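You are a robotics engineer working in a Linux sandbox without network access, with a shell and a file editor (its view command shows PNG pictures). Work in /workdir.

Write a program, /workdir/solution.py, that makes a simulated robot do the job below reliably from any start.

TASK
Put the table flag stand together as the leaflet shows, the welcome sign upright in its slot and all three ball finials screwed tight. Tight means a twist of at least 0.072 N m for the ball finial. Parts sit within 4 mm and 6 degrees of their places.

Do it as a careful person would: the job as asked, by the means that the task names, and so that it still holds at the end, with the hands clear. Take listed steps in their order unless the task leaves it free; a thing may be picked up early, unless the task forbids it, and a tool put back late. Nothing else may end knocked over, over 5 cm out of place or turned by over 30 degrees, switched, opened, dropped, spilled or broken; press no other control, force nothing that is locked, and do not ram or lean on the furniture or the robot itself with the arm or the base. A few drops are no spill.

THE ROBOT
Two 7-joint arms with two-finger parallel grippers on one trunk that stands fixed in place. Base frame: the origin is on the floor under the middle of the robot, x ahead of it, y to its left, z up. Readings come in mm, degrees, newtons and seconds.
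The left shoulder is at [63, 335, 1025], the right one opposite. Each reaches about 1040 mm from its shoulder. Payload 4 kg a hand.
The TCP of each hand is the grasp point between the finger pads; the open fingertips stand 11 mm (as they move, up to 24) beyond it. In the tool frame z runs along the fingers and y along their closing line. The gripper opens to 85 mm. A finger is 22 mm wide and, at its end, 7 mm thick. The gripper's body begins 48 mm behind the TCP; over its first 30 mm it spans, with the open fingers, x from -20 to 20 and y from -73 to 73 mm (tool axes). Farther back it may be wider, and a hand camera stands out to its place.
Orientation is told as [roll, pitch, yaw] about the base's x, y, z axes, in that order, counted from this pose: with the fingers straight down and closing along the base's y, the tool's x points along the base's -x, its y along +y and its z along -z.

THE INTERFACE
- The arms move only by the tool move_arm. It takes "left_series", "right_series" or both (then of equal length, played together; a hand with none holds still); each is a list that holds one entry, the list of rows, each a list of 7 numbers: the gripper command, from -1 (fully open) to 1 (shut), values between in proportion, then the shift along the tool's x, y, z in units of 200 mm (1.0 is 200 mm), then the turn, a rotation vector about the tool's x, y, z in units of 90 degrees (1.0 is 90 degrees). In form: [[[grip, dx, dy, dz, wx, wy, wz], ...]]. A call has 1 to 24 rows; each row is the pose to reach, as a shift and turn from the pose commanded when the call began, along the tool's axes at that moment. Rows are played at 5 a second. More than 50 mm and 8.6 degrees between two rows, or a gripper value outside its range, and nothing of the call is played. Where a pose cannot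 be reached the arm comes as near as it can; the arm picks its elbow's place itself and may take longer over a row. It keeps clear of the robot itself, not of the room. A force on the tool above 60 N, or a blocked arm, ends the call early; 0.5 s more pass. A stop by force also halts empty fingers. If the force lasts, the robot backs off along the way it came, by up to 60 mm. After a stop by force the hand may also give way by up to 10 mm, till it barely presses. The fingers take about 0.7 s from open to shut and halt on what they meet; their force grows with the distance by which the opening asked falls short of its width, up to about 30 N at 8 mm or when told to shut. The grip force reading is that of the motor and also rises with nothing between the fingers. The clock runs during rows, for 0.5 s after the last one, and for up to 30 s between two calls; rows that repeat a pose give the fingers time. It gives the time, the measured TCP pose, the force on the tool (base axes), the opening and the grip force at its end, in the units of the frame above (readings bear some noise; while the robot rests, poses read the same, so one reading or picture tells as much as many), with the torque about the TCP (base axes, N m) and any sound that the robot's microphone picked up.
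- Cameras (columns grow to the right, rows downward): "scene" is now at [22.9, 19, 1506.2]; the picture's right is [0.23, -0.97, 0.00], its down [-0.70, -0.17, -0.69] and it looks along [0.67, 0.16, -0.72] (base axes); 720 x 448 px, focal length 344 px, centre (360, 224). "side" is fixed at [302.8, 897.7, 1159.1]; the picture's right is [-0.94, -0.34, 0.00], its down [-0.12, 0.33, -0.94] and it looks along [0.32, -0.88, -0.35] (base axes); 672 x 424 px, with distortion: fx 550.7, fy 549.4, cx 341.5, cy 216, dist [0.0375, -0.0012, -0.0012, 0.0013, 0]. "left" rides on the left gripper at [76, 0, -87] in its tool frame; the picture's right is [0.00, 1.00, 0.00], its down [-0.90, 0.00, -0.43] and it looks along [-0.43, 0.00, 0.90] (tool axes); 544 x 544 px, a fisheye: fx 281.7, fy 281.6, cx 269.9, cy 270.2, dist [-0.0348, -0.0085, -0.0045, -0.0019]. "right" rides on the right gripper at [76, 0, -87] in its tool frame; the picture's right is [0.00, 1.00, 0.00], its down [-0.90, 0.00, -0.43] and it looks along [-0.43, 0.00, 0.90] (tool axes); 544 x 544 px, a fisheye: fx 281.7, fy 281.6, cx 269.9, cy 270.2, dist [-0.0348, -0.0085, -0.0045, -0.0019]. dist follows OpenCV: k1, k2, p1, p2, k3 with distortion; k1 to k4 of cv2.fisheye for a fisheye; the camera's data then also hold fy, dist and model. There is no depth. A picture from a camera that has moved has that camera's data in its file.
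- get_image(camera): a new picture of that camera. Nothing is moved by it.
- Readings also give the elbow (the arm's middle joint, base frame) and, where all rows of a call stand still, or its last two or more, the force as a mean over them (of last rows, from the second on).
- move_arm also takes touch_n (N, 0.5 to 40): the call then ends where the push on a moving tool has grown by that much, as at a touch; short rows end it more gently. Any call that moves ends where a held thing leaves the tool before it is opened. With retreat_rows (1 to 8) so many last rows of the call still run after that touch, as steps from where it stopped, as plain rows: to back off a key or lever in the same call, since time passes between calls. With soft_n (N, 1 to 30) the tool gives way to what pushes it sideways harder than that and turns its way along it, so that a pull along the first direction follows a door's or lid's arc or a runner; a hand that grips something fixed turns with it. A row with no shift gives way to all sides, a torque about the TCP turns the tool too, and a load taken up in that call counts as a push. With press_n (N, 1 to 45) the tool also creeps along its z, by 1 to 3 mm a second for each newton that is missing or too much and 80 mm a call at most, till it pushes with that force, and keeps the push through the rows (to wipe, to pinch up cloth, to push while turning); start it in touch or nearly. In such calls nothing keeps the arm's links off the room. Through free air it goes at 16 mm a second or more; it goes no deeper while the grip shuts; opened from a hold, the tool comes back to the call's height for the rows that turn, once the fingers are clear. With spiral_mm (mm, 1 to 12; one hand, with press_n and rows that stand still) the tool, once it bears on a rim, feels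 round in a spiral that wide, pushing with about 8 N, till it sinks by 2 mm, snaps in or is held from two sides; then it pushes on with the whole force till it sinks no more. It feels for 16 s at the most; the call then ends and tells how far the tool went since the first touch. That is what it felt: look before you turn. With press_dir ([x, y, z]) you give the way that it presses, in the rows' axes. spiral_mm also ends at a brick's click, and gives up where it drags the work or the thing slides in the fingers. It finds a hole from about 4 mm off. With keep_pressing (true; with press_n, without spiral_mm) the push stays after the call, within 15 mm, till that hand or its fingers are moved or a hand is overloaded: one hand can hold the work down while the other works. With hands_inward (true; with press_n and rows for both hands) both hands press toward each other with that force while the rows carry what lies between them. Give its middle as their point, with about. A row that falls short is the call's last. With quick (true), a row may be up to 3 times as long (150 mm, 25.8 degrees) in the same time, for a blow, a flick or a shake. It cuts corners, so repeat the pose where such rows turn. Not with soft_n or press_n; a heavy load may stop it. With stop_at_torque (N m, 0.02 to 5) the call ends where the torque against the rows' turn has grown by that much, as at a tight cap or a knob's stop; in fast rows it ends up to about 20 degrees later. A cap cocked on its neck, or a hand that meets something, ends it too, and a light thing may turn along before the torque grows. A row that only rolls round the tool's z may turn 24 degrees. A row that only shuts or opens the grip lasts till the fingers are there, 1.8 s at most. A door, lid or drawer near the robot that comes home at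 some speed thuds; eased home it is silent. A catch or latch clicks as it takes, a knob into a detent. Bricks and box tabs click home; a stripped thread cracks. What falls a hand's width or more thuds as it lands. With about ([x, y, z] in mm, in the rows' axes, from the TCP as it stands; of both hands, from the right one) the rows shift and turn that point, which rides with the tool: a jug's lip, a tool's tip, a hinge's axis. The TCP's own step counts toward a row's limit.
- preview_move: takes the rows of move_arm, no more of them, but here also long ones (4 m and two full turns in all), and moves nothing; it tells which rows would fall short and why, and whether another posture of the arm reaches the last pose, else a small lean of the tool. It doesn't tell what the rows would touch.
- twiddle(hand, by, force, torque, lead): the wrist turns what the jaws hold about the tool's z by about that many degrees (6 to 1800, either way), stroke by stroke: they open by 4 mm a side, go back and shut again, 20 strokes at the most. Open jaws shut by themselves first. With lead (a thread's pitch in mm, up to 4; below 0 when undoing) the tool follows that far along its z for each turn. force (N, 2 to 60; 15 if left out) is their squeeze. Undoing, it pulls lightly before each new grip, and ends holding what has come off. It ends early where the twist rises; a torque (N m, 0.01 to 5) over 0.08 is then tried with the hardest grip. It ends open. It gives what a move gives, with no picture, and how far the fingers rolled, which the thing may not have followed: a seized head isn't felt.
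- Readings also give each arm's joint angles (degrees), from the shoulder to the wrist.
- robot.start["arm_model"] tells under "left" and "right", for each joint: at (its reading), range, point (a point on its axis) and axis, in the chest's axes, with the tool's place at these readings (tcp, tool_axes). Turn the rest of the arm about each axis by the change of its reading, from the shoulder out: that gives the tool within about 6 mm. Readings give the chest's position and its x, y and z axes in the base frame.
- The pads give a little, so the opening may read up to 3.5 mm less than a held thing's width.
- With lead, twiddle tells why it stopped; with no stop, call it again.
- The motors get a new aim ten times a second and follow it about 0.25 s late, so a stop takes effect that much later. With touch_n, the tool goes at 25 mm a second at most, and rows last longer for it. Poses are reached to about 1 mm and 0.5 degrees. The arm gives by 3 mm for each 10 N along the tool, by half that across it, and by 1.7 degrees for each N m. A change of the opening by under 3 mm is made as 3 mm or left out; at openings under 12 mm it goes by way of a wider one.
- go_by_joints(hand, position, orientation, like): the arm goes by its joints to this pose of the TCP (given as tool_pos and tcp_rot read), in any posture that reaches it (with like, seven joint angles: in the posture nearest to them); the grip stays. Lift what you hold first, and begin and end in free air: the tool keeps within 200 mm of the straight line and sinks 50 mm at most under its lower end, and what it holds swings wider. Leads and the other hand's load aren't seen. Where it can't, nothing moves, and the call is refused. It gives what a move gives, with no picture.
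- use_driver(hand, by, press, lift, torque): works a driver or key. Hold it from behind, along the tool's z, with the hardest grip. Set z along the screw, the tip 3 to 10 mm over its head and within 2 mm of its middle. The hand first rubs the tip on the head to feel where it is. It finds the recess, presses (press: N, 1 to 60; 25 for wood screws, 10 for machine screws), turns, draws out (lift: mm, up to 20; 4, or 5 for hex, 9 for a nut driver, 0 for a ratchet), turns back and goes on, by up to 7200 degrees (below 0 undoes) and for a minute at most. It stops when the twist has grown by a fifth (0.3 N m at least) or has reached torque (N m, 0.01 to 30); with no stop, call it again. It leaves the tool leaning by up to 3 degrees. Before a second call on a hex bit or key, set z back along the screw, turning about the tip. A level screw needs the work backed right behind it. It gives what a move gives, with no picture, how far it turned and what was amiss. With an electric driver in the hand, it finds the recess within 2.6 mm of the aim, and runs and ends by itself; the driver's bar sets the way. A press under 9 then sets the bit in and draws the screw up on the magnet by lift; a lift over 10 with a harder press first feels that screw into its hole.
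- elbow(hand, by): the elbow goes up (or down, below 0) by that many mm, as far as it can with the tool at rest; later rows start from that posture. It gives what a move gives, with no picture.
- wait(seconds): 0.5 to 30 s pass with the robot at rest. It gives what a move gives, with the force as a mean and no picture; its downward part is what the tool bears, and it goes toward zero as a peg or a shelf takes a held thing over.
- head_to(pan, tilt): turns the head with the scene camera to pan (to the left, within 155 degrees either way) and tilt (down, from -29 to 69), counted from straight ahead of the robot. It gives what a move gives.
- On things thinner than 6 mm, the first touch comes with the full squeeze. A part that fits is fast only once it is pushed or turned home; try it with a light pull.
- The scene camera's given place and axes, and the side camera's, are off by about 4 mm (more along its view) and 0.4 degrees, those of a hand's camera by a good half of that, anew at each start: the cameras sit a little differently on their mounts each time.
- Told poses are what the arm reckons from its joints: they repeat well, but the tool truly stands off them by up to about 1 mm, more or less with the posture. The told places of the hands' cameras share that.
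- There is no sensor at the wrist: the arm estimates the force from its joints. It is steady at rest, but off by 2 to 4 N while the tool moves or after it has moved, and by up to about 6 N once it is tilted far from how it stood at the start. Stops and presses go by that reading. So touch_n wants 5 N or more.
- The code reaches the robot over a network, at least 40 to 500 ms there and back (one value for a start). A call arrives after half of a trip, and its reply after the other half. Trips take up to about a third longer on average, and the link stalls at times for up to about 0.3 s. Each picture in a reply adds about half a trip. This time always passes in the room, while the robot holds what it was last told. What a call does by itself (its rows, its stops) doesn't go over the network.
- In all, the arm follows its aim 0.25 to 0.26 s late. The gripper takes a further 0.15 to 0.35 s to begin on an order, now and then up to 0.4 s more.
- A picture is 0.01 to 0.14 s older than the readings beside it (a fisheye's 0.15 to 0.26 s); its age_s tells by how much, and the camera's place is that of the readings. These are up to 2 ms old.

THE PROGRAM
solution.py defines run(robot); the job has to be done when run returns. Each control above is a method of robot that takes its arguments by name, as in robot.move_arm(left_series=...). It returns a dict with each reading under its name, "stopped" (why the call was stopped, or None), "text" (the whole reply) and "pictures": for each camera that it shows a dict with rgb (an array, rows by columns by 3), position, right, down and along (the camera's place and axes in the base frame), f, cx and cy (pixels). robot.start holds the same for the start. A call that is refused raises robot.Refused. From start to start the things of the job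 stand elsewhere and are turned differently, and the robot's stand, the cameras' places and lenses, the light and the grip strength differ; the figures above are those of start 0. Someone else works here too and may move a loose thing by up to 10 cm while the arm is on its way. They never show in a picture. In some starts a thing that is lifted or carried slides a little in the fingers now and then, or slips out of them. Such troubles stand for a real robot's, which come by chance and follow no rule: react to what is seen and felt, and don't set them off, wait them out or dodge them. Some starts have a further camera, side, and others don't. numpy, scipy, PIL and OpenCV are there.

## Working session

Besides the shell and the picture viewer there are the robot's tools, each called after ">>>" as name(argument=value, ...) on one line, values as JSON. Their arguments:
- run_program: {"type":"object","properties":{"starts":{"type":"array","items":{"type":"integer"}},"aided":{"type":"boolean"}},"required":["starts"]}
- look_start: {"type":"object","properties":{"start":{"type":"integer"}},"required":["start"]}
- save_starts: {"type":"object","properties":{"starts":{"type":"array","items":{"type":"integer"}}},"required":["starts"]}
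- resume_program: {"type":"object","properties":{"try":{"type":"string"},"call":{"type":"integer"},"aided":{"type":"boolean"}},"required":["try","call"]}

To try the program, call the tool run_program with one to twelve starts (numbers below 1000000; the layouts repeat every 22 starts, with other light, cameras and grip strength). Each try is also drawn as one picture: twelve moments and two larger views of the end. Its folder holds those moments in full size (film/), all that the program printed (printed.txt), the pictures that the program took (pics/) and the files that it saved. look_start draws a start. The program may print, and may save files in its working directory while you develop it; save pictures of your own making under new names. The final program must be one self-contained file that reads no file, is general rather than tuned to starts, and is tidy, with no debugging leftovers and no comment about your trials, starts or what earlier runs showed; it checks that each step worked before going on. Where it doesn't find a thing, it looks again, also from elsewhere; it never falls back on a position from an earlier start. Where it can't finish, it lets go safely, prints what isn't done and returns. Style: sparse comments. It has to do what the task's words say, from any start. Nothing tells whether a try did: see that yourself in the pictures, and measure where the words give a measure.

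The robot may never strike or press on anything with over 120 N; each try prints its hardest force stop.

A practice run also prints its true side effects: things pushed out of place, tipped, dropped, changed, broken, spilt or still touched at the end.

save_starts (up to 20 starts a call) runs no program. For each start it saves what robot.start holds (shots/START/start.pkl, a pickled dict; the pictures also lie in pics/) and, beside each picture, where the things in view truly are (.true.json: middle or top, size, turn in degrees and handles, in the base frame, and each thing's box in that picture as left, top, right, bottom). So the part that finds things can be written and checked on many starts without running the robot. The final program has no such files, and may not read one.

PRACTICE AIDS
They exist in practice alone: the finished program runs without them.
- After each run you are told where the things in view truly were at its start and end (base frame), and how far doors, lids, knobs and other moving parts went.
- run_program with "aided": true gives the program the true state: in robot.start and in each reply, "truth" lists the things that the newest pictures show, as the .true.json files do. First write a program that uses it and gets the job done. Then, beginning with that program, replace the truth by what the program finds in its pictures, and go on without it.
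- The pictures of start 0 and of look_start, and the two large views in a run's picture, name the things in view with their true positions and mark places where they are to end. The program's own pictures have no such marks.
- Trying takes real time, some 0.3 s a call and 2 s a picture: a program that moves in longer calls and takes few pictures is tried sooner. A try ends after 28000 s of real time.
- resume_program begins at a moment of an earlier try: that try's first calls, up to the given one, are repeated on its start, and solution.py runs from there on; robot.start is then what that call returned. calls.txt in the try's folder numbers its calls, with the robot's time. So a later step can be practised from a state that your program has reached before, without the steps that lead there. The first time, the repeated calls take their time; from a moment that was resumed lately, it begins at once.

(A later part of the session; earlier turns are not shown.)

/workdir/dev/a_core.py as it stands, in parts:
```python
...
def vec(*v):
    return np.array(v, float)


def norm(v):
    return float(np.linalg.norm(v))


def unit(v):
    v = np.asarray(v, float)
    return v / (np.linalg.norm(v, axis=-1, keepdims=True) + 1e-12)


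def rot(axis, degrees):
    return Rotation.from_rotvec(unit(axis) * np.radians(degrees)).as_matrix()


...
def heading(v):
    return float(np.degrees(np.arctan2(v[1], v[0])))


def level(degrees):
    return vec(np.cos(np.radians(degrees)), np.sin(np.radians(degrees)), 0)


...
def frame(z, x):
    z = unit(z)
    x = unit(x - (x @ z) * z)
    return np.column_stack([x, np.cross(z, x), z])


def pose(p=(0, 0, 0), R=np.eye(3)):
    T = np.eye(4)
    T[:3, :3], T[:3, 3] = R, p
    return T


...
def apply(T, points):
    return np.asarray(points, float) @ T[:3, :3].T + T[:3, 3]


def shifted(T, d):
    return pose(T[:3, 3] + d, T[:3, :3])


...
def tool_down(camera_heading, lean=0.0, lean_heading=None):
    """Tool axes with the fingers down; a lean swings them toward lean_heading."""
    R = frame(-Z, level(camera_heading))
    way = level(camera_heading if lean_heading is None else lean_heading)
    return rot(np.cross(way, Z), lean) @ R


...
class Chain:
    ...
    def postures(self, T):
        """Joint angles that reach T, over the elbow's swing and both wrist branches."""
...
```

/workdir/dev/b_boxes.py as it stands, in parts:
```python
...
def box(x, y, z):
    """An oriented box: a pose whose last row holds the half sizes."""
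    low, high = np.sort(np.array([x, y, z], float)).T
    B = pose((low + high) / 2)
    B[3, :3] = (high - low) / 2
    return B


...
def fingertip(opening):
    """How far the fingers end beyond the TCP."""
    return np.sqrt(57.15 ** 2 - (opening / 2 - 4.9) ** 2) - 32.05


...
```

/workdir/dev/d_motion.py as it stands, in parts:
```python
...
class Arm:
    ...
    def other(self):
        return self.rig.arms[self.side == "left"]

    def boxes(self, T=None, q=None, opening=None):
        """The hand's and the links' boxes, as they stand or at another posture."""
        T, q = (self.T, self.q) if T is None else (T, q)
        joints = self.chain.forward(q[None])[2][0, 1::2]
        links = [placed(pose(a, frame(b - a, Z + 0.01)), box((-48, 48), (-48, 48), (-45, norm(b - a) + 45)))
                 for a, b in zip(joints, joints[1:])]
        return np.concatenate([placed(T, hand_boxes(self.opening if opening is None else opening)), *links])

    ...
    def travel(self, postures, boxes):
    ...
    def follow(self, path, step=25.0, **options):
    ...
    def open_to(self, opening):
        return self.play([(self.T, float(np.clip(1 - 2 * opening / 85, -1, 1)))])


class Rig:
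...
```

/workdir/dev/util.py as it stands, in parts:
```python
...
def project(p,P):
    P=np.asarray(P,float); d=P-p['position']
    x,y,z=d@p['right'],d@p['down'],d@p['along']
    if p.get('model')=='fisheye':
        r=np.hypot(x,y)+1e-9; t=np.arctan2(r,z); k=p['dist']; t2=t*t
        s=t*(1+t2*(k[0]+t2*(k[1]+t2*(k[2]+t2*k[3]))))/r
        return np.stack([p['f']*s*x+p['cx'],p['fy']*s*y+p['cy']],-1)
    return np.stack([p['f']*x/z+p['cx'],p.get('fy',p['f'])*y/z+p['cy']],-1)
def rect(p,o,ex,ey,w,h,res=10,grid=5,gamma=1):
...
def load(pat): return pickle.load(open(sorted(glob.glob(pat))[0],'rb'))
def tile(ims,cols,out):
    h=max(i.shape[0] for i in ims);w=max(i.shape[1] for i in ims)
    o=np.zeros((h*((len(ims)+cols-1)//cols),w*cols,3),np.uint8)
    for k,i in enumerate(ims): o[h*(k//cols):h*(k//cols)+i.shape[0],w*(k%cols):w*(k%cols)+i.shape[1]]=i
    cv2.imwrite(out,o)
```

>>> run_program(starts=[26,28,30,31,33,34,37,38,39,40,41,43], aided=true)

```text
start 26: the program ran to its end; ended at 173 s after 71 calls; force stops 0; side effects: none; picture: runs/020_start26/film.png
truly, at the start (base frame, mm): flag stand base middle [739.0, 78.0, 755.0], turned -94.0 degrees; short mast middle [576.0, 373.0, 816.0], turned -15.0 degrees; pink flag middle [544.0, -4.0, 767.0], turned -7.0 degrees; tall mast middle [711.0, 337.0, 833.0], turned -15.0 degrees; red flag middle [537.0, 179.0, 767.0], turned 11.0 degrees; short mast middle [644.0, 355.0, 816.0], turned -15.0 degrees; white flag middle [779.0, -168.0, 744.0], turned -77.0 degrees; welcome sign middle [652.0, 144.0, 766.0], turned -94.0 degrees; ball finial middle [630.0, -6.0, 749.0], turned -6.0 degrees; ball finial middle [739.0, 262.0, 749.0], turned -140.0 degrees; ball finial middle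 [541.0, 248.0, 749.0], turned -159.0 degrees; mast holder middle [644.0, 355.0, 754.0], turned -105.0 degrees; sign holder middle [652.0, 144.0, 748.0], turned -94.0 degrees; flag holder middle [639.0, -138.0, 761.0], turned -83.0 degrees
truly, at the end (base frame, mm): flag stand base middle [739.0, 78.0, 755.0], turned -94.0 degrees; short mast middle [576.0, 373.0, 816.0], turned -15.0 degrees; pink flag middle [544.0, -4.0, 767.0], turned -7.0 degrees; tall mast middle [711.0, 337.0, 833.0], turned -15.0 degrees; red flag middle [537.0, 179.0, 767.0], turned 11.0 degrees; short mast middle [644.0, 355.0, 816.0], turned -15.0 degrees; white flag middle [779.0, -168.0, 744.0], turned -77.0 degrees; welcome sign middle [652.0, 144.0, 766.0], turned -94.0 degrees; ball finial middle [630.0, -6.0, 749.0], turned -6.0 degrees; ball finial middle [739.0, 262.0, 749.0], turned -140.0 degrees; ball finial middle [541.0, 248.0, 749.0], turned -159.0 degrees; mast holder middle [644.0, 355.0, 754.0], turned -105.0 degrees; sign holder middle [652.0, 144.0, 748.0], turned -94.0 degrees; leaflet middle [969.0, 127.0, 873.0], turned -86.0 degrees
fail right [503.66024969  75.98638449 860.72118887] 0

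start 28: the program ran to its end; ended at 132 s after 69 calls; force stops 0; side effects: none; picture: runs/020_start28/film.png
truly, at the start (base frame, mm): flag stand base middle [718.0, 127.0, 755.0], turned -90.0 degrees; short mast middle [550.0, 327.0, 816.0], turned -4.0 degrees; pink flag middle [600.0, -134.0, 744.0], turned -105.0 degrees; tall mast middle [690.0, 318.0, 833.0], turned -4.0 degrees; red flag middle [697.0, -47.0, 767.0], turned 178.0 degrees; short mast middle [620.0, 323.0, 816.0], turned -4.0 degrees; white flag middle [756.0, -152.0, 781.0], turned 9.0 degrees; welcome sign middle [639.0, 94.0, 766.0], turned -90.0 degrees; ball finial middle [792.0, 240.0, 749.0], turned 56.0 degrees; ball finial middle [534.0, -92.0, 749.0], turned -56.0 degrees; ball finial middle [562.0, 190.0, 749.0], turned 4.0 degrees; mast holder middle [620.0, 323.0, 754.0], turned -94.0 degrees; sign holder middle [639.0, 94.0, 748.0], turned -90.0 degrees; flag holder middle [732.0, -169.0, 761.0], turned -102.0 degrees
truly, at the end (base frame, mm): flag stand base middle [718.0, 127.0, 755.0], turned -90.0 degrees; short mast middle [550.0, 327.0, 816.0], turned -4.0 degrees; pink flag middle [600.0, -134.0, 744.0], turned -105.0 degrees; tall mast middle [690.0, 318.0, 833.0], turned -4.0 degrees; red flag middle [697.0, -47.0, 767.0], turned 178.0 degrees; short mast middle [620.0, 323.0, 816.0], turned -4.0 degrees; white flag middle [756.0, -152.0, 781.0], turned 9.0 degrees; welcome sign middle [639.0, 94.0, 766.0], turned -90.0 degrees; ball finial middle [792.0, 240.0, 749.0], turned 56.0 degrees; ball finial middle [534.0, -92.0, 749.0], turned -56.0 degrees; ball finial middle [562.0, 190.0, 749.0], turned 4.0 degrees; mast holder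 middle [620.0, 323.0, 754.0], turned -94.0 degrees; sign holder middle [639.0, 94.0, 748.0], turned -90.0 degrees; leaflet middle [953.0, 169.0, 873.0], turned -82.0 degrees

start 30: the program ran to its end; ended at 148 s after 72 calls; force stops 0; side effects: none; picture: runs/020_start30/film.png
truly, at the start (base frame, mm): flag stand base middle [753.0, 43.0, 755.0], turned -101.0 degrees; short mast middle [552.0, 230.0, 816.0], turned 2.0 degrees; pink flag middle [562.0, -248.0, 767.0], turned -120.0 degrees; tall mast middle [692.0, 236.0, 833.0], turned 2.0 degrees; red flag middle [592.0, -119.0, 775.0], turned -68.0 degrees; short mast middle [622.0, 233.0, 816.0], turned 2.0 degrees; white flag middle [548.0, 44.0, 767.0], turned -136.0 degrees; welcome sign middle [645.0, 15.0, 766.0], turned -96.0 degrees; ball finial middle [728.0, 331.0, 749.0], turned 72.0 degrees; ball finial middle [547.0, 135.0, 749.0], turned -27.0 degrees; ball finial middle [634.0, 122.0, 749.0], turned 13.0 degrees; mast holder middle [622.0, 233.0, 754.0], turned -88.0 degrees; flag holder middle [690.0, -212.0, 761.0], turned -95.0 degrees; sign holder middle [645.0, 15.0, 748.0], turned -96.0 degrees
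truly, at the end (base frame, mm): flag stand base middle [753.0, 43.0, 755.0], turned -101.0 degrees; short mast middle [552.0, 230.0, 816.0], turned 2.0 degrees; pink flag middle [562.0, -248.0, 767.0], turned -120.0 degrees; tall mast middle [692.0, 236.0, 833.0], turned 2.0 degrees; red flag middle [592.0, -119.0, 775.0], turned -68.0 degrees; short mast middle [622.0, 233.0, 816.0], turned 2.0 degrees; white flag middle [548.0, 44.0, 767.0], turned -136.0 degrees; welcome sign middle [645.0, 15.0, 766.0], turned -96.0 degrees; ball finial middle [728.0, 331.0, 749.0], turned 72.0 degrees; ball finial middle [547.0, 135.0, 749.0], turned -27.0 degrees; ball finial middle [634.0, 122.0, 749.0], turned 13.0 degrees; mast holder middle [622.0, 233.0, 754.0], turned -88.0 degrees; leaflet middle [969.0, 92.0, 873.0], turned -101.0 degrees; sign holder middle [645.0, 15.0, 748.0], turned -96.0 degrees

start 31: the program ran to its end; ended at 194 s after 80 calls; force stops 0; side effects: none; picture: runs/020_start31/film.png
truly, at the start (base frame, mm): flag stand base middle [726.0, 119.0, 755.0], turned -90.0 degrees; short mast middle [546.0, 301.0, 816.0], turned -2.0 degrees; pink flag middle [669.0, 102.0, 755.0], turned 104.0 degrees; tall mast middle [686.0, 297.0, 833.0], turned -2.0 degrees; red flag middle [642.0, -165.0, 781.0], turned -90.0 degrees; short mast middle [616.0, 299.0, 816.0], turned -2.0 degrees; white flag middle [593.0, -15.0, 767.0], turned -173.0 degrees; welcome sign middle [615.0, 107.0, 766.0], turned -78.0 degrees; ball finial middle [569.0, 220.0, 749.0], turned -126.0 degrees; ball finial middle [544.0, 374.0, 749.0], turned 14.0 degrees; ball finial middle [520.0, 187.0, 749.0], turned -72.0 degrees; mast holder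 middle [616.0, 299.0, 754.0], turned -92.0 degrees; sign holder middle [615.0, 107.0, 748.0], turned -78.0 degrees; flag holder middle [698.0, -136.0, 761.0], turned -102.0 degrees
truly, at the end (base frame, mm): flag stand base middle [726.0, 119.0, 755.0], turned -90.0 degrees; short mast middle [546.0, 301.0, 816.0], turned -2.0 degrees; pink flag middle [669.0, 102.0, 755.0], turned 104.0 degrees; tall mast middle [686.0, 297.0, 833.0], turned -2.0 degrees; red flag middle [642.0, -165.0, 781.0], turned -90.0 degrees; short mast middle [616.0, 299.0, 816.0], turned -2.0 degrees; white flag middle [593.0, -15.0, 767.0], turned -173.0 degrees; welcome sign middle [615.0, 107.0, 766.0], turned -78.0 degrees; ball finial middle [569.0, 220.0, 749.0], turned -126.0 degrees; ball finial middle [544.0, 374.0, 749.0], turned 14.0 degrees; ball finial middle [520.0, 187.0, 749.0], turned -72.0 degrees; mast holder middle [616.0, 299.0, 754.0], turned -92.0 degrees; sign holder middle [615.0, 107.0, 748.0], turned -78.0 degrees

start 33: the program ran to its end; ended at 127 s after 71 calls; force stops 0; side effects: none; picture: runs/020_start33/film.png
truly, at the start (base frame, mm): flag stand base middle [749.0, 96.0, 755.0], turned -85.0 degrees; short mast middle [620.0, 369.0, 816.0], turned -11.0 degrees; pink flag middle [693.0, -205.0, 767.0], turned -36.0 degrees; tall mast middle [757.0, 343.0, 833.0], turned -11.0 degrees; red flag middle [528.0, -35.0, 767.0], turned -178.0 degrees; short mast middle [688.0, 356.0, 816.0], turned -11.0 degrees; white flag middle [777.0, -139.0, 744.0], turned 15.0 degrees; welcome sign middle [614.0, 57.0, 766.0], turned -106.0 degrees; ball finial middle [575.0, 166.0, 749.0], turned -9.0 degrees; ball finial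 middle [773.0, 256.0, 749.0], turned -7.0 degrees; ball finial middle [631.0, 164.0, 749.0], turned 167.0 degrees; flag holder middle [627.0, -98.0, 761.0], turned -92.0 degrees; sign holder middle [614.0, 57.0, 748.0], turned -106.0 degrees
truly, at the end (base frame, mm): flag stand base middle [749.0, 96.0, 755.0], turned -85.0 degrees; short mast middle [620.0, 369.0, 816.0], turned -11.0 degrees; pink flag middle [693.0, -205.0, 767.0], turned -36.0 degrees; tall mast middle [757.0, 343.0, 833.0], turned -11.0 degrees; red flag middle [528.0, -35.0, 767.0], turned -178.0 degrees; short mast middle [688.0, 356.0, 816.0], turned -11.0 degrees; white flag middle [777.0, -139.0, 744.0], turned 15.0 degrees; welcome sign middle [614.0, 57.0, 766.0], turned -106.0 degrees; ball finial middle [575.0, 166.0, 749.0], turned -9.0 degrees; ball finial middle [773.0, 256.0, 749.0], turned -7.0 degrees; ball finial middle [631.0, 164.0, 749.0], turned 167.0 degrees; mast holder middle [688.0, 356.0, 754.0], turned -101.0 degrees; sign holder middle [614.0, 57.0, 748.0], turned -106.0 degrees; leaflet middle [963.0, 27.0, 873.0], turned -83.0 degrees

start 34: the program ran to its end; ended at 171 s after 78 calls; force stops 0; side effects: none; picture: runs/020_start34/film.png
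truly, at the start (base frame, mm): flag stand base middle [706.0, -6.0, 755.0], turned 89.0 degrees; short mast middle [634.0, 201.0, 816.0], turned 29.0 degrees; pink flag middle [716.0, -293.0, 767.0], turned 3.0 degrees; tall mast middle [756.0, 269.0, 833.0], turned 29.0 degrees; red flag middle [591.0, -127.0, 744.0], turned 9.0 degrees; short mast middle [695.0, 235.0, 816.0], turned 29.0 degrees; white flag middle [756.0, -215.0, 781.0], turned 0.0 degrees; welcome sign middle [590.0, -32.0, 766.0], turned -102.0 degrees; ball finial middle [817.0, 109.0, 749.0], turned -84.0 degrees; ball finial middle [594.0, 116.0, 749.0], turned 62.0 degrees; ball finial middle [550.0, 240.0, 749.0], turned 43.0 degrees; sign holder middle [590.0, -32.0, 748.0], turned -102.0 degrees; flag holder middle [669.0, -206.0, 761.0], turned -87.0 degrees; mast holder middle [695.0, 235.0, 754.0], turned -61.0 degrees
truly, at the end (base frame, mm): flag stand base middle [706.0, -6.0, 755.0], turned 89.0 degrees; short mast middle [634.0, 201.0, 816.0], turned 29.0 degrees; pink flag middle [716.0, -293.0, 767.0], turned 3.0 degrees; tall mast middle [756.0, 269.0, 833.0], turned 29.0 degrees; red flag middle [591.0, -127.0, 744.0], turned 9.0 degrees; short mast middle [695.0, 235.0, 816.0], turned 29.0 degrees; white flag middle [756.0, -215.0, 781.0], turned 0.0 degrees; welcome sign middle [590.0, -32.0, 766.0], turned -102.0 degrees; ball finial middle [817.0, 109.0, 749.0], turned -84.0 degrees; ball finial middle [594.0, 116.0, 749.0], turned 62.0 degrees; ball finial middle [550.0, 240.0, 749.0], turned 43.0 degrees; mast holder middle [695.0, 235.0, 754.0], turned -61.0 degrees; sign holder middle [590.0, -32.0, 748.0], turned -102.0 degrees; leaflet middle [966.0, -44.0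, 873.0], turned -86.0 degrees

start 37: the program ran to its end; ended at 147 s after 74 calls; force stops 0; side effects: none; picture: runs/020_start37/film.png
truly, at the start (base frame, mm): flag stand base middle [745.0, 138.0, 755.0], turned -84.0 degrees; short mast middle [670.0, 412.0, 816.0], turned 1.0 degrees; pink flag middle [776.0, -30.0, 753.0], turned 140.0 degrees; tall mast middle [810.0, 414.0, 833.0], turned 1.0 degrees; red flag middle [570.0, -20.0, 744.0], turned -148.0 degrees; short mast middle [740.0, 413.0, 816.0], turned 1.0 degrees; white flag middle [748.0, -177.0, 744.0], turned -22.0 degrees; welcome sign middle [605.0, 111.0, 766.0], turned -58.0 degrees; ball finial middle [589.0, 354.0, 749.0], turned 16.0 degrees; ball finial middle [539.0, 291.0, 749.0], turned -123.0 degrees; ball finial middle [508.0, 17.0, 749.0], turned 74.0 degrees; sign holder middle [605.0, 111.0, 748.0], turned -58.0 degrees; flag holder middle [659.0, -93.0, 761.0], turned -76.0 degrees; mast holder middle [740.0, 413.0, 754.0], turned -89.0 degrees
truly, at the end (base frame, mm): flag stand base middle [745.0, 138.0, 755.0], turned -84.0 degrees; short mast middle [670.0, 412.0, 816.0], turned 1.0 degrees; pink flag middle [776.0, -30.0, 753.0], turned 140.0 degrees; tall mast middle [810.0, 414.0, 833.0], turned 1.0 degrees; red flag middle [570.0, -20.0, 744.0], turned -148.0 degrees; short mast middle [740.0, 413.0, 816.0], turned 1.0 degrees; white flag middle [748.0, -177.0, 744.0], turned -22.0 degrees; welcome sign middle [605.0, 111.0, 766.0], turned -58.0 degrees; ball finial middle [589.0, 354.0, 749.0], turned 16.0 degrees; ball finial middle [539.0, 291.0, 749.0], turned -123.0 degrees; ball finial middle [508.0, 17.0, 749.0],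 turned 74.0 degrees; mast holder middle [740.0, 413.0, 754.0], turned -89.0 degrees; leaflet middle [934.0, 106.0, 873.0], turned -94.0 degrees; sign holder middle [605.0, 111.0, 748.0], turned -58.0 degrees

start 38: the program ran to its end; ended at 147 s after 76 calls; force stops 0; side effects: none; picture: runs/020_start38/film.png
truly, at the start (base frame, mm): flag stand base middle [707.0, 31.0, 755.0], turned -89.0 degrees; short mast middle [564.0, 261.0, 816.0], turned -14.0 degrees; pink flag middle [799.0, -126.0, 767.0], turned 98.0 degrees; tall mast middle [700.0, 227.0, 833.0], turned -14.0 degrees; red flag middle [513.0, 64.0, 767.0], turned 100.0 degrees; short mast middle [632.0, 244.0, 816.0], turned -14.0 degrees; white flag middle [578.0, -119.0, 751.0], turned -134.0 degrees; welcome sign middle [615.0, 4.0, 766.0], turned -91.0 degrees; ball finial middle [620.0, 137.0, 749.0], turned -68.0 degrees; ball finial middle [786.0, -11.0, 749.0], turned 165.0 degrees; ball finial middle [539.0, -48.0, 749.0], turned -161.0 degrees; flag holder middle [630.0, -235.0, 761.0], turned -112.0 degrees; mast holder middle [632.0, 244.0, 754.0], turned -104.0 degrees; sign holder middle [615.0, 4.0, 748.0], turned -91.0 degrees
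truly, at the end (base frame, mm): flag stand base middle [707.0, 31.0, 755.0], turned -89.0 degrees; short mast middle [564.0, 261.0, 816.0], turned -14.0 degrees; pink flag middle [799.0, -126.0, 767.0], turned 98.0 degrees; tall mast middle [700.0, 227.0, 833.0], turned -14.0 degrees; red flag middle [513.0, 64.0, 767.0], turned 100.0 degrees; short mast middle [632.0, 244.0, 816.0], turned -14.0 degrees; white flag middle [578.0, -119.0, 751.0], turned -134.0 degrees; welcome sign middle [615.0, 4.0, 766.0], turned -91.0 degrees; ball finial middle [620.0, 137.0, 749.0], turned -68.0 degrees; ball finial middle [786.0, -11.0, 749.0], turned 165.0 degrees; ball finial middle [539.0, -48.0, 749.0], turned -161.0 degrees; mast holder middle [632.0, 244.0, 754.0], turned -104.0 degrees; sign holder middle [615.0, 4.0, 748.0], turned -91.0 degrees; flag holder middle [630.0, -235.0, 761.0], turned -112.0 degrees; leaflet middle [958.0, -79.0, 873.0], turned -83.0 degrees

start 39: the program ran to its end; ended at 163 s after 72 calls; force stops 0; side effects: none; picture: runs/020_start39/film.png
truly, at the start (base frame, mm): flag stand base middle [720.0, 113.0, 755.0], turned -85.0 degrees; short mast middle [605.0, 308.0, 816.0], turned 32.0 degrees; pink flag middle [559.0, 111.0, 767.0], turned 34.0 degrees; tall mast middle [724.0, 383.0, 833.0], turned 32.0 degrees; red flag middle [695.0, -224.0, 744.0], turned -118.0 degrees; short mast middle [665.0, 345.0, 816.0], turned 32.0 degrees; white flag middle [754.0, -145.0, 781.0], turned 31.0 degrees; welcome sign middle [635.0, 92.0, 766.0], turned -92.0 degrees; ball finial middle [523.0, 221.0, 749.0], turned 88.0 degrees; ball finial middle [804.0, 136.0, 749.0], turned 15.0 degrees; ball finial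 middle [810.0, 30.0, 749.0], turned -153.0 degrees; mast holder middle [665.0, 345.0, 754.0], turned -58.0 degrees; sign holder middle [635.0, 92.0, 748.0], turned -92.0 degrees; flag holder middle [675.0, -119.0, 761.0], turned -96.0 degrees
truly, at the end (base frame, mm): flag stand base middle [720.0, 113.0, 755.0], turned -85.0 degrees; short mast middle [605.0, 308.0, 816.0], turned 32.0 degrees; pink flag middle [559.0, 111.0, 767.0], turned 34.0 degrees; tall mast middle [724.0, 383.0, 833.0], turned 32.0 degrees; red flag middle [695.0, -224.0, 744.0], turned -118.0 degrees; short mast middle [665.0, 345.0, 816.0], turned 32.0 degrees; white flag middle [754.0, -145.0, 781.0], turned 31.0 degrees; welcome sign middle [635.0, 92.0, 766.0], turned -92.0 degrees; ball finial middle [523.0, 221.0, 749.0], turned 88.0 degrees; ball finial middle [804.0, 136.0, 749.0], turned 15.0 degrees; ball finial middle [810.0, 30.0, 749.0], turned -153.0 degrees; mast holder middle [665.0, 345.0, 754.0], turned -58.0 degrees; sign holder middle [635.0, 92.0, 748.0], turned -92.0 degrees; leaflet middle [957.0, 44.0, 873.0], turned -95.0 degrees

start 40: the program ran to its end; ended at 138 s after 71 calls; force stops 0; side effects: none; picture: runs/020_start40/film.png
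truly, at the start (base frame, mm): flag stand base middle [747.0, 163.0, 755.0], turned -91.0 degrees; short mast middle [563.0, 365.0, 816.0], turned 1.0 degrees; pink flag middle [660.0, -94.0, 781.0], turned 54.0 degrees; tall mast middle [703.0, 367.0, 833.0], turned 1.0 degrees; red flag middle [526.0, -1.0, 767.0], turned 66.0 degrees; short mast middle [633.0, 366.0, 816.0], turned 1.0 degrees; white flag middle [815.0, -56.0, 744.0], turned -80.0 degrees; welcome sign middle [649.0, 242.0, 766.0], turned -70.0 degrees; ball finial middle [651.0, 103.0, 749.0], turned -156.0 degrees; ball finial middle [635.0, 454.0, 749.0], turned -124.0 degrees; ball finial middle [578.0, 131.0, 749.0], turned 86.0 degrees; sign holder middle [649.0, 242.0, 748.0], turned -70.0 degrees; mast holder middle [633.0, 366.0, 754.0], turned -89.0 degrees; flag holder middle [684.0, -94.0, 761.0], turned -72.0 degrees
truly, at the end (base frame, mm): flag stand base middle [747.0, 163.0, 755.0], turned -91.0 degrees; short mast middle [563.0, 365.0, 816.0], turned 1.0 degrees; pink flag middle [660.0, -94.0, 781.0], turned 54.0 degrees; tall mast middle [703.0, 367.0, 833.0], turned 1.0 degrees; red flag middle [526.0, -1.0, 767.0], turned 66.0 degrees; short mast middle [633.0, 366.0, 816.0], turned 1.0 degrees; white flag middle [815.0, -56.0, 744.0], turned -80.0 degrees; welcome sign middle [649.0, 242.0, 766.0], turned -70.0 degrees; ball finial middle [651.0, 103.0, 749.0], turned -156.0 degrees; ball finial middle [635.0, 454.0, 749.0], turned -124.0 degrees; ball finial middle [578.0, 131.0, 749.0], turned 86.0 degrees; mast holder middle [633.0, 366.0, 754.0], turned -89.0 degrees; sign holder middle [649.0, 242.0, 748.0], turned -70.0 degrees; leaflet middle [950.0, 171.0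, 873.0], turned -93.0 degrees

start 41: the program ran to its end; ended at 172 s after 66 calls; force stops 0; side effects: none; picture: runs/020_start41/film.png
truly, at the start (base frame, mm): flag stand base middle [728.0, 206.0, 755.0], turned 99.0 degrees; short mast middle [649.0, 484.0, 816.0], turned -14.0 degrees; pink flag middle [524.0, 86.0, 767.0], turned -81.0 degrees; tall mast middle [785.0, 451.0, 833.0], turned -14.0 degrees; red flag middle [789.0, -4.0, 751.0], turned -168.0 degrees; short mast middle [717.0, 468.0, 816.0], turned -14.0 degrees; white flag middle [692.0, -94.0, 767.0], turned 12.0 degrees; welcome sign middle [604.0, 218.0, 766.0], turned -64.0 degrees; ball finial middle [623.0, 378.0, 749.0], turned 146.0 degrees; ball finial middle [677.0, 375.0, 749.0], turned -152.0 degrees; ball finial middle [553.0, 327.0, 749.0], turned -130.0 degrees; flag holder middle [656.0, -8.0, 761.0], turned -90.0 degrees; mast holder middle [717.0, 468.0, 754.0], turned -104.0 degrees; sign holder middle [604.0, 218.0, 748.0], turned -64.0 degrees
truly, at the end (base frame, mm): flag stand base middle [728.0, 206.0, 755.0], turned 99.0 degrees; short mast middle [649.0, 484.0, 816.0], turned -14.0 degrees; pink flag middle [524.0, 86.0, 767.0], turned -81.0 degrees; tall mast middle [785.0, 451.0, 833.0], turned -14.0 degrees; red flag middle [789.0, -4.0, 751.0], turned -168.0 degrees; short mast middle [717.0, 468.0, 816.0], turned -14.0 degrees; white flag middle [692.0, -94.0, 767.0], turned 12.0 degrees; welcome sign middle [604.0, 218.0, 766.0], turned -64.0 degrees; ball finial middle [623.0, 378.0, 749.0], turned 146.0 degrees; ball finial middle [677.0, 375.0, 749.0], turned -152.0 degrees; ball finial middle [553.0, 327.0,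 749.0], turned -130.0 degrees; mast holder middle [717.0, 468.0, 754.0], turned -104.0 degrees; sign holder middle [604.0, 218.0, 748.0], turned -64.0 degrees; leaflet middle [955.0, 136.0, 873.0], turned -90.0 degrees

start 43: the program ran to its end; ended at 166 s after 80 calls; force stops 0; side effects: none; picture: runs/020_start43/film.png
truly, at the start (base frame, mm): flag stand base middle [733.0, 84.0, 755.0], turned 86.0 degrees; short mast middle [571.0, 294.0, 816.0], turned -1.0 degrees; pink flag middle [745.0, -206.0, 767.0], turned -36.0 degrees; tall mast middle [711.0, 290.0, 833.0], turned -1.0 degrees; red flag middle [602.0, -172.0, 754.0], turned 82.0 degrees; short mast middle [641.0, 292.0, 816.0], turned -1.0 degrees; white flag middle [630.0, -155.0, 760.0], turned 108.0 degrees; welcome sign middle [623.0, 169.0, 766.0], turned -87.0 degrees; ball finial middle [793.0, 257.0, 749.0], turned 148.0 degrees; ball finial middle [681.0, 372.0, 749.0], turned -142.0 degrees; ball finial middle [531.0, 46.0, 749.0], turned -132.0 degrees; sign holder middle [623.0, 169.0, 748.0], turned -87.0 degrees; mast holder middle [641.0, 292.0, 754.0], turned -91.0 degrees; flag holder middle [655.0, -112.0, 761.0], turned -90.0 degrees
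truly, at the end (base frame, mm): flag stand base middle [733.0, 84.0, 755.0], turned 86.0 degrees; short mast middle [571.0, 294.0, 816.0], turned -1.0 degrees; pink flag middle [745.0, -206.0, 767.0], turned -36.0 degrees; tall mast middle [711.0, 290.0, 833.0], turned -1.0 degrees; red flag middle [602.0, -172.0, 754.0], turned 82.0 degrees; short mast middle [641.0, 292.0, 816.0], turned -1.0 degrees; white flag middle [630.0, -155.0, 760.0], turned 108.0 degrees; welcome sign middle [623.0, 169.0, 766.0], turned -87.0 degrees; ball finial middle [793.0, 257.0, 749.0], turned 148.0 degrees; ball finial middle [681.0, 372.0, 749.0], turned -142.0 degrees; ball finial middle [531.0, 46.0, 749.0], turned -132.0 degrees; mast holder middle [641.0, 292.0, 754.0], turned -91.0 degrees; sign holder middle [623.0, 169.0, 748.0], turned -87.0 degrees; leaflet middle [975.0, 87.0, 873.0], turned -101.0 degrees
```

```bash
cd /workdir && cat > /tmp/a.py <<'EOF'
import sys,glob; sys.path.insert(0,'dev')
from util import *
ims=[]
for D in ['runs/019_start0']+sorted(glob.glob('runs/020_*')):
    seen=set()
    for f in sorted(glob.glob(D+'/snap*flag.pkl')):
        d=pickle.load(open(f,'rb')); name=f.split('_',3)[-1][:-4].replace('_',' ')
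        t=[t for t in d['truth'] if t['name']==name][-1]
        if t['tilt']<3 or name in seen: continue
        seen.add(name)
        im=rect(d['pic'],t['centre'],(0,-1,0),(1,0,0),150,150,res=1.7,grid=0,gamma=.8)
        cv2.putText(im,f"{int(D.split('start')[1])%22} {t['centre'][:2]} {t['yaw']}",(2,12),0,.4,(0,255,0),1); ims.append(im)
tile(ims,6,'/tmp/m.png')
EOF
python /tmp/a.py
```

```text
(no output)
```

View /tmp/m.png

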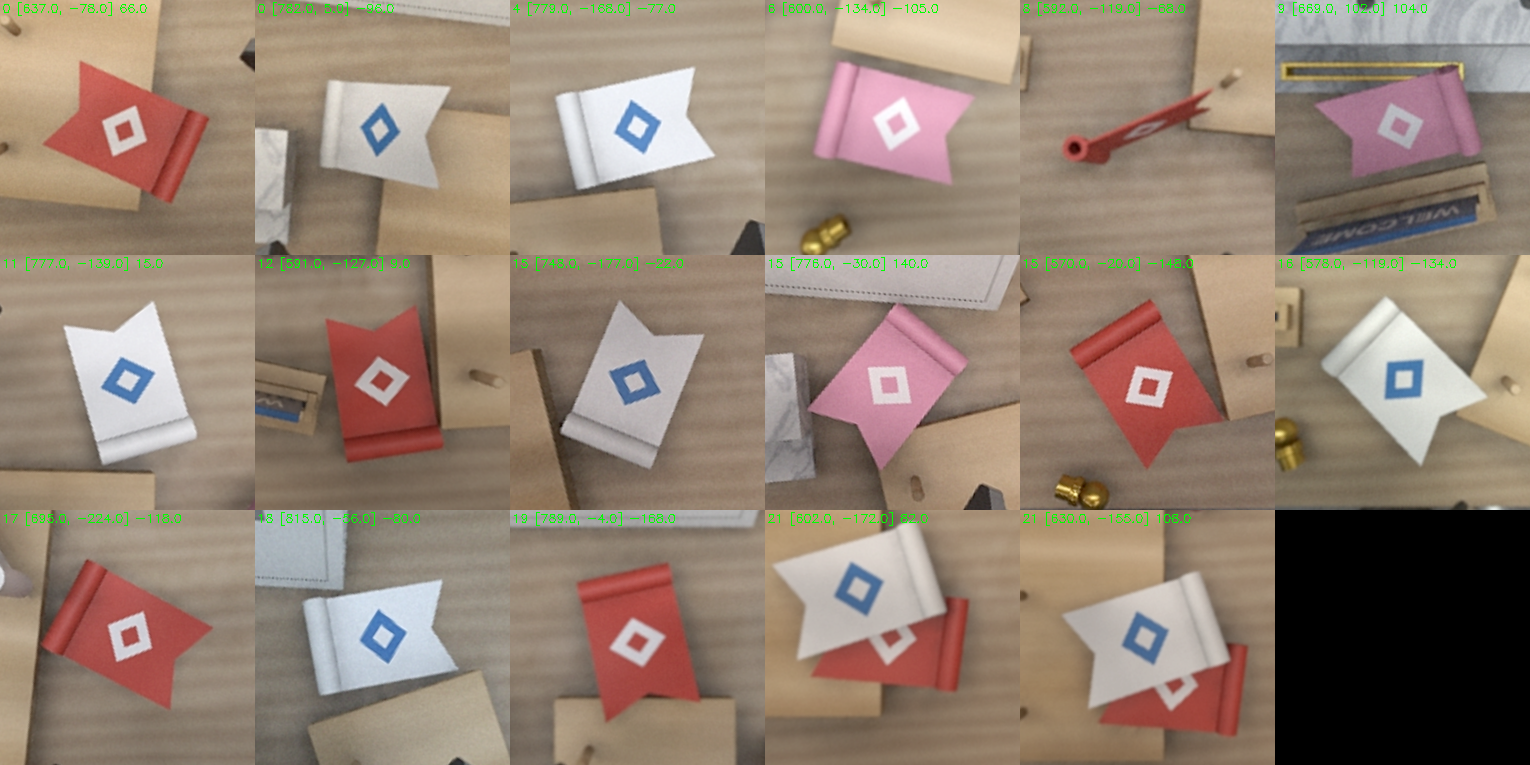

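```bash
cd /workdir && cat > dev/t1.py <<'EOF'
np.set_printoptions(precision=1,suppress=True)
TRUNK=box((-200,110),(-250,250),(0,1560)); TABLETOP=box((470,1300),(-1500,700),(700,740))
def run(robot):
    rig=Rig(robot); L,R=rig.arms; a=R
    def W(): return np.concatenate([[TRUNK,TABLETOP,box((840,1100),(-300,500),(740,1020)),box((480,860),(-330,520),(740,790))],a.other.boxes()])
    def flag():
        t=[t for t in robot.get_image(camera=a.side)['truth'] if t['name']=='red flag']
        if not t: t=[t for t in robot.get_image(camera='scene')['truth'] if t['name']=='red flag']
        return t[0]
    def pose_of(t):
        x=rot(np.cross(Z,level(t['yaw'])),4.7)@level(t['yaw']); c=vec(*t['centre'][:2],744.1)
        return pose(c-35.5*x,frame(np.cross(Z,x),x))
    t=flag(); first=True
    for kind,tilt,lean in (('s',15,0),('s',0,0),('s',15,25),('s',5,25),('s',20,40),('w',0,0),('w',0,45)):
        F=pose_of(t); x=level(t['yaw']); s=F[:3,2]
        if kind=='s':
            y=rot(np.cross(x,Z),tilt)@x; z=unit(-Z+y*y[2])
            if s[0]<0: s=-s
            z=z*np.cos(np.radians(lean))+s*np.sin(np.radians(lean)); H=frame(z,s)
            w,w0,c=14,20,F[:3,3]
        else:
            u=x if x[0]>0 else -x
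            H=tool_down(heading(u),lean); w,w0,c=55,65,apply(F,(22,0,0))
        n=unit(-Z+H[:,1]*H[2,1])
        corner=fingertip(w)*H[:,2]+11*H[:,0]*(1 if lean else 0)
        T=pose(c-corner+n*(2 if kind=='s' else 3.5),H)
        up=shifted(T,60*Z)
        if first: a.travel(a.postures([up,T],W()[:2]),W()); first=False
        a.open_to(w0); a.follow([up,shifted(T,8*Z)])
        st=a.follow([shifted(T,-2*Z)],step=2,touch_n=6) if kind=='s' else a.follow([T],step=3,touch_n=8)
        dz=a.T[2,3]-T[2,3]
        a.open_to(0); o=a.opening; G=a.T; f=rig.now['right_wrist_force']
        s2=a.follow([shifted(G,50*Z)]); t2=flag()
        print(kind,tilt,lean,'touch',bool(st),'dz %.1f'%dz,'open',o,a.opening,f,s2,t['centre'],t['yaw'],'->',t2['centre'],t2['yaw'],t2['tilt'],t2['foot_top_z'])
        a.follow([shifted(G,3*Z)],touch_n=8); a.open_to(w0); a.follow([up]); t=flag()
EOF
cat dev/a_core.py dev/b_boxes.py dev/d_motion.py dev/t1.py > solution.py
```

```text
(no output)
```

>>> run_program(starts=[37], aided=true)

```text
start 37: the program ran to its end; ended at 113 s after 73 calls; force stops 0; side effects: none; picture: runs/021_start37/film.png
truly, at the start (base frame, mm): flag stand base middle [745.0, 138.0, 755.0], turned -84.0 degrees; short mast middle [670.0, 412.0, 816.0], turned 1.0 degrees; pink flag middle [776.0, -30.0, 753.0], turned 140.0 degrees; tall mast middle [810.0, 414.0, 833.0], turned 1.0 degrees; red flag middle [570.0, -20.0, 744.0], turned -148.0 degrees; short mast middle [740.0, 413.0, 816.0], turned 1.0 degrees; white flag middle [748.0, -177.0, 744.0], turned -22.0 degrees; welcome sign middle [605.0, 111.0, 766.0], turned -58.0 degrees; ball finial middle [589.0, 354.0, 749.0], turned 16.0 degrees; ball finial middle [539.0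, 291.0, 749.0], turned -123.0 degrees; ball finial middle [508.0, 17.0, 749.0], turned 74.0 degrees; sign holder middle [605.0, 111.0, 748.0], turned -58.0 degrees; flag holder middle [659.0, -93.0, 761.0], turned -76.0 degrees; mast holder middle [740.0, 413.0, 754.0], turned -89.0 degrees
truly, at the end (base frame, mm): flag stand base middle [745.0, 138.0, 755.0], turned -84.0 degrees; short mast middle [670.0, 412.0, 816.0], turned 1.0 degrees; pink flag middle [776.0, -30.0, 752.0], turned 140.0 degrees; tall mast middle [810.0, 414.0, 833.0], turned 1.0 degrees; red flag middle [581.0, -40.0, 744.0], turned -160.0 degrees; short mast middle [740.0, 413.0, 816.0], turned 1.0 degrees; white flag middle [748.0, -178.0, 744.0], turned -22.0 degrees; welcome sign middle [605.0, 111.0, 766.0], turned -58.0 degrees; ball finial middle [589.0, 354.0, 749.0], turned 16.0 degrees; ball finial middle [539.0, 291.0, 749.0], turned -123.0 degrees; ball finial middle [508.0, 17.0, 749.0], turned 74.0 degrees; flag holder middle [662.0, -100.0, 761.0], turned -72.0 degrees; sign holder middle [605.0, 111.0, 748.0], turned -58.0 degrees; leaflet middle [934.0, 106.0, 873.0], turned -94.0 degrees; mast holder middle [740.0, 413.0, 754.0], turned -89.0 degrees
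s 15 0 touch False dz -2.8 open 13.1 13.1 [0.6, 2.0, 2.1] None [570.0, -20.0, 744.0] -148.0 -> [570.0, -20.0, 794.0] -147.0 90 [783.0, 804.0]
s 0 0 touch False dz 0.0 open 12.2 9.3 [-0.8, -0.3, 4.5] None [570.0, -20.0, 744.0] -147.0 -> [570.0, -20.0, 790.0] -147.0 90 [783.0, 797.0]
s 15 25 touch True dz 6.4 open 13.1 13.1 [0.6, 0.5, 1.2] None [572.0, -20.0, 744.0] -147.0 -> [570.0, -21.0, 793.0] -148.0 90 [784.0, 803.0]
s 5 25 touch True dz 8.2 open 13.1 13.1 [-0.1, 2.1, 3.2] None [570.0, -21.0, 744.0] -147.0 -> [569.0, -21.0, 793.0] -147.0 90 [783.0, 803.0]
s 20 40 touch True dz 23.4 open 0.0 0.0 [1.1, 1.8, -0.4] None [570.0, -22.0, 744.0] -147.0 -> [569.0, -22.0, 744.0] -147.0 90 [734.0, 755.0]
w 0 0 touch False dz 2.6 open 0.0 1.6 [0.1, -1.5, 8.9] stopped in row 3 (right hand): the held thing left the tool; the commanded pose is now the measured one [569.0, -22.0, 744.0] -147.0 -> [570.0, -23.0, 744.0] -153.0 90 [734.0, 755.0]
w 0 45 touch True dz 17.0 open 0.0 0.0 [-3.0, -0.3, 7.5] stopped in row 3 (right hand): the held thing left the tool; the commanded pose is now the measured one [570.0, -23.0, 744.0] -153.0 -> [581.0, -40.0, 744.0] -160.0 90 [734.0, 755.0]
```

```bash
cd /workdir && python - <<'EOF'
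s=open('dev/t1.py').read()
s=s.replace("for kind,tilt,lean in (('s',15,0),('s',0,0),('s',15,25),('s',5,25),('s',20,40),('w',0,0),('w',0,45)):","for kind,tilt,lean in (('w',0,0),('w',0,1),('w',0,30),('w',0,55)):")
s=s.replace("+11*H[:,0]*(1 if lean else 0)","-11*H[:,0]*(1 if lean else 0)")
s=s.replace("else a.follow([T],step=3,touch_n=8)","else a.follow([shifted(T,-(9 if lean else 0)*Z)],step=2,touch_n=7)")
s=s.replace("        a.open_to(0); o=","        print('  low tip z %.1f'%(apply(a.T,(-11,0,fingertip(a.opening)))[2]),rig.now['right_wrist_force'],a.opening); robot.get_image(camera='right')\n        if lean: a.follow([shifted(a.T,1.5*Z)])\n        a.open_to(47); robot.get_image(camera='right'); o=")
s=s.replace("u=x if x[0]>0 else -x","u=-x if lean<20 else x")
open('dev/t1.py','w').write(s)
EOF
cat dev/a_core.py dev/b_boxes.py dev/d_motion.py dev/t1.py > solution.py
```

```text
(no output)
```

>>> resume_program(try="021_start37", call=1, aided=true)

```text
start 37: the program crashed; ended at 43 s after 30 calls; force stops 0; side effects: none; picture: runs/022_start37/film.png
truly, at the start (base frame, mm): flag stand base middle [745.0, 138.0, 755.0], turned -84.0 degrees; short mast middle [670.0, 412.0, 816.0], turned 1.0 degrees; pink flag middle [776.0, -30.0, 753.0], turned 140.0 degrees; tall mast middle [810.0, 414.0, 833.0], turned 1.0 degrees; red flag middle [570.0, -20.0, 744.0], turned -148.0 degrees; short mast middle [740.0, 413.0, 816.0], turned 1.0 degrees; white flag middle [748.0, -177.0, 744.0], turned -22.0 degrees; welcome sign middle [605.0, 111.0, 766.0], turned -58.0 degrees; ball finial middle [589.0, 354.0, 749.0], turned 16.0 degrees; ball finial middle [539.0, 291.0, 749.0], turned -123.0 degrees; ball finial middle [508.0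, 17.0, 749.0], turned 74.0 degrees; sign holder middle [605.0, 111.0, 748.0], turned -58.0 degrees; flag holder middle [659.0, -93.0, 761.0], turned -76.0 degrees; mast holder middle [740.0, 413.0, 754.0], turned -89.0 degrees
truly, at the end (base frame, mm): flag stand base middle [745.0, 138.0, 755.0], turned -84.0 degrees; short mast middle [670.0, 412.0, 816.0], turned 1.0 degrees; pink flag middle [776.0, -30.0, 753.0], turned 140.0 degrees; tall mast middle [810.0, 414.0, 833.0], turned 1.0 degrees; red flag middle [570.0, -20.0, 744.0], turned -148.0 degrees; short mast middle [740.0, 413.0, 816.0], turned 1.0 degrees; white flag middle [748.0, -177.0, 744.0], turned -22.0 degrees; welcome sign middle [605.0, 111.0, 766.0], turned -58.0 degrees; ball finial middle [589.0, 354.0, 749.0], turned 16.0 degrees; ball finial middle [539.0, 291.0, 749.0], turned -123.0 degrees; ball finial middle [508.0, 17.0, 749.0], turned 74.0 degrees; flag holder middle [659.0, -95.0, 761.0], turned -76.0 degrees; sign holder middle [605.0, 111.0, 748.0], turned -58.0 degrees; leaflet middle [934.0, 106.0, 873.0], turned -94.0 degrees; mast holder middle [740.0, 413.0, 754.0], turned -89.0 degrees
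  low tip z 745.2 [1.0, 1.0, 1.2] 65.3
w 0 0 touch False dz 1.0 open 55.0 55.0 [1.3, 0.6, 0.8] None [570.0, -20.0, 744.0] -148.0 -> [570.0, -19.0, 795.0] -149.0 91 [785.0, 805.0]
  low tip z 739.2 [0.1, -0.4, 2.3] 65.3
w 0 1 touch True dz -5.0 open 55.0 55.0 [-0.1, 3.0, 2.5] None [571.0, -20.0, 744.0] -148.0 -> [571.0, -21.0, 793.0] -147.0 90 [783.0, 803.0]
Traceback (most recent call last):
  File "solution.py", line 454, in run
    a.open_to(w0); a.follow([up,shifted(T,8*Z)])
                   ~~~~~~~~^^^^^^^^^^^^^^^^^^^^^
  File "solution.py", line 408, in follow
    stopped = self.play([(T, self.grip) for T in poses[i:i + 24]], **options)
  File "solution.py", line 399, in play
    return self.rig.call("move_arm", **{self.side + "_series": [rows]}, **options)["stopped"]
           ~~~~~~~~~~~~~^^^^^^^^^^^^^^^^^^^^^^^^^^^^^^^^^^^^^^^^^^^^^^^^^^^^^^^^^^
  File "solution.py", line 423, in call
    reply = getattr(self.robot, name)(**arguments)
Refused: row 1 steps farther than a row can; nothing moved
```

```bash
cd /workdir && cat > dev/stats.py <<'EOF'
import sys,glob; sys.path.insert(0,'dev')
from util import *
from a_core import *
import collections
S=collections.defaultdict(list)
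def samp(L,p,P):
    uv=project(p,P); ok=(np.hypot(uv[:,0]-270,uv[:,1]-270)<235)&(uv[:,1]<300)
    uv=uv[ok]
    return np.stack([ndimage.map_coordinates(L[...,k],[uv[:,1],uv[:,0]],order=1) for k in range(3)],1)
for D in ['runs/019_start0']+sorted(glob.glob('runs/020_*')):
    fs=sorted(glob.glob(D+'/snap*.pkl')); tr=pickle.load(open(fs[-1],'rb'))['truth']
    for side in ('left','right'):
        ds=[d for d in (pickle.load(open(f,'rb')) for f in fs) if d['side']==side]
        V=collections.defaultdict(list); ls=[]
        for d in ds:
            p=d['pic']; l=np.log(cv2.GaussianBlur(p['rgb'].astype(np.float32),(0,0),.7)+6)
            L=np.dstack([l[...,0]-l[...,1],l[...,1]-l[...,2],l[...,1]])
            g=np.stack(np.meshgrid(np.arange(500,850,10.),np.arange(-300,380,10.),[740.]),-1).reshape(-1,3)
            v=samp(L,p,g); V['table'].append(v); 
            if len(v)>50: ls.append(np.median(v[:,2]))
            for t in tr:
                c=vec(*t['centre']); x=level(t['yaw']); y=np.cross(Z,x); n=t['name']; P=None
                if n.endswith('flag'):
                    u=Z if t['tilt']<20 else y; P=np.array([c+a*x+b*u for a in (-18,20) for b in (-14,14)]); n=n+('S' if t['tilt']<20 else 'L')
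                    if abs(unit(c-p['position'])@np.cross(x,u))<.4: continue
                elif 'finial' in n: P=np.array([c+a*x+b*y for a in (-6,0,6) for b in (-3,0,3)])
                elif n.endswith('mast'): P=np.array([[c[0],c[1],z] for z in (790,800,810)])
                elif 'base' in n: P=np.array([c+a*x+b*y+15*Z for a in (-60,-30,30,60) for b in (5,25)])
                elif n=='flag holder': P=np.array([c+a*x+b*y-7*Z for a in (-5,35) for b in (-70,-30,30,70)])
                elif n=='welcome sign':
                    P=np.array([c+a*x+14*Z for a in (-30,0,30)])
                    if abs(unit(c-p['position'])@y)<.5: continue
                if P is not None and norm(c-p['position'])<450: V[n].append(samp(L,p,P))
        ref=np.median(np.vstack(V['table']),0); S['ref'].append(ref[None]); S['lspread'].append(np.array([[np.std(ls),0,0]]))
        for k in V: S[k].append(np.vstack(V[k])-ref)
for k in S:
    v=np.vstack(S[k]); print('%-16s'%k,len(v),*[np.percentile(v[:,i],[3,15,50,85,97]).round(2) for i in range(3)])
EOF
python dev/stats.py
```

```text
ref              26 [0.08 0.11 0.13 0.16 0.19] [0.14 0.15 0.18 0.21 0.24] [4.74 4.77 4.84 4.96 5.03]
lspread          26 [0.03 0.04 0.05 0.07 0.07] [0. 0. 0. 0. 0.] [0. 0. 0. 0. 0.]
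table            263693 [-0.14 -0.1   0.    0.02  0.14] [-0.2  -0.17  0.    0.04  0.16] [-0.61 -0.21  0.    0.21  0.45]
flag stand base  1207 [-0.15 -0.14 -0.14 -0.13 -0.13] [-0.2  -0.19 -0.18 -0.17 -0.17] [0.27 0.35 0.43 0.51 0.59]
short mast       376 [0.05 0.14 0.22 0.24 0.26] [0.44 0.58 0.77 0.86 0.92] [-0.59 -0.51 -0.41 -0.26  0.21]
pink flagS       100 [0.31 0.33 0.35 0.37 0.39] [-0.35 -0.33 -0.31 -0.28 -0.26] [-0.85 -0.75 -0.59 -0.38 -0.31]
tall mast        272 [0.06 0.16 0.21 0.24 0.25] [0.4  0.51 0.74 0.84 0.89] [-0.54 -0.47 -0.39 -0.31 -0.02]
ball finial      2518 [-0.03  0.02  0.09  0.18  0.25] [0.26 0.43 0.65 0.89 1.16] [-0.95 -0.67 -0.27  0.21  0.44]
red flagL        167 [-0.18  0.7   0.79  0.92  0.95] [-0.26 -0.11 -0.08 -0.03  0.  ] [-0.8  -0.74 -0.59 -0.5   0.13]
white flagL      261 [-0.14 -0.14 -0.13 -0.13 -0.12] [-0.2  -0.2  -0.19 -0.18 -0.17] [0.32 0.43 0.53 0.6  0.64]
flag holder      723 [-0.08 -0.    0.01  0.02  0.33] [-0.16  0.02  0.05  0.08  0.1 ] [-0.43  0.14  0.22  0.29  0.35]
welcome sign     33 [-0.56 -0.51 -0.47 -0.33 -0.17] [-0.58 -0.57 -0.52 -0.44 -0.28] [-0.9  -0.78 -0.65 -0.48 -0.36]
red flagS        43 [0.87 0.93 0.99 1.02 1.03] [-0.03  0.01  0.04  0.06  0.07] [-1.79 -1.53 -1.34 -1.24 -1.17]
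pink flagL       100 [0.22 0.24 0.26 0.28 0.29] [-0.37 -0.36 -0.34 -0.33 -0.32] [-0.19 -0.05  0.07  0.15  0.18]
white flagS      95 [-0.1  -0.1  -0.09 -0.08 -0.06] [-0.18 -0.17 -0.15 -0.14 -0.13] [-0.31 -0.18  0.    0.15  0.22]
```

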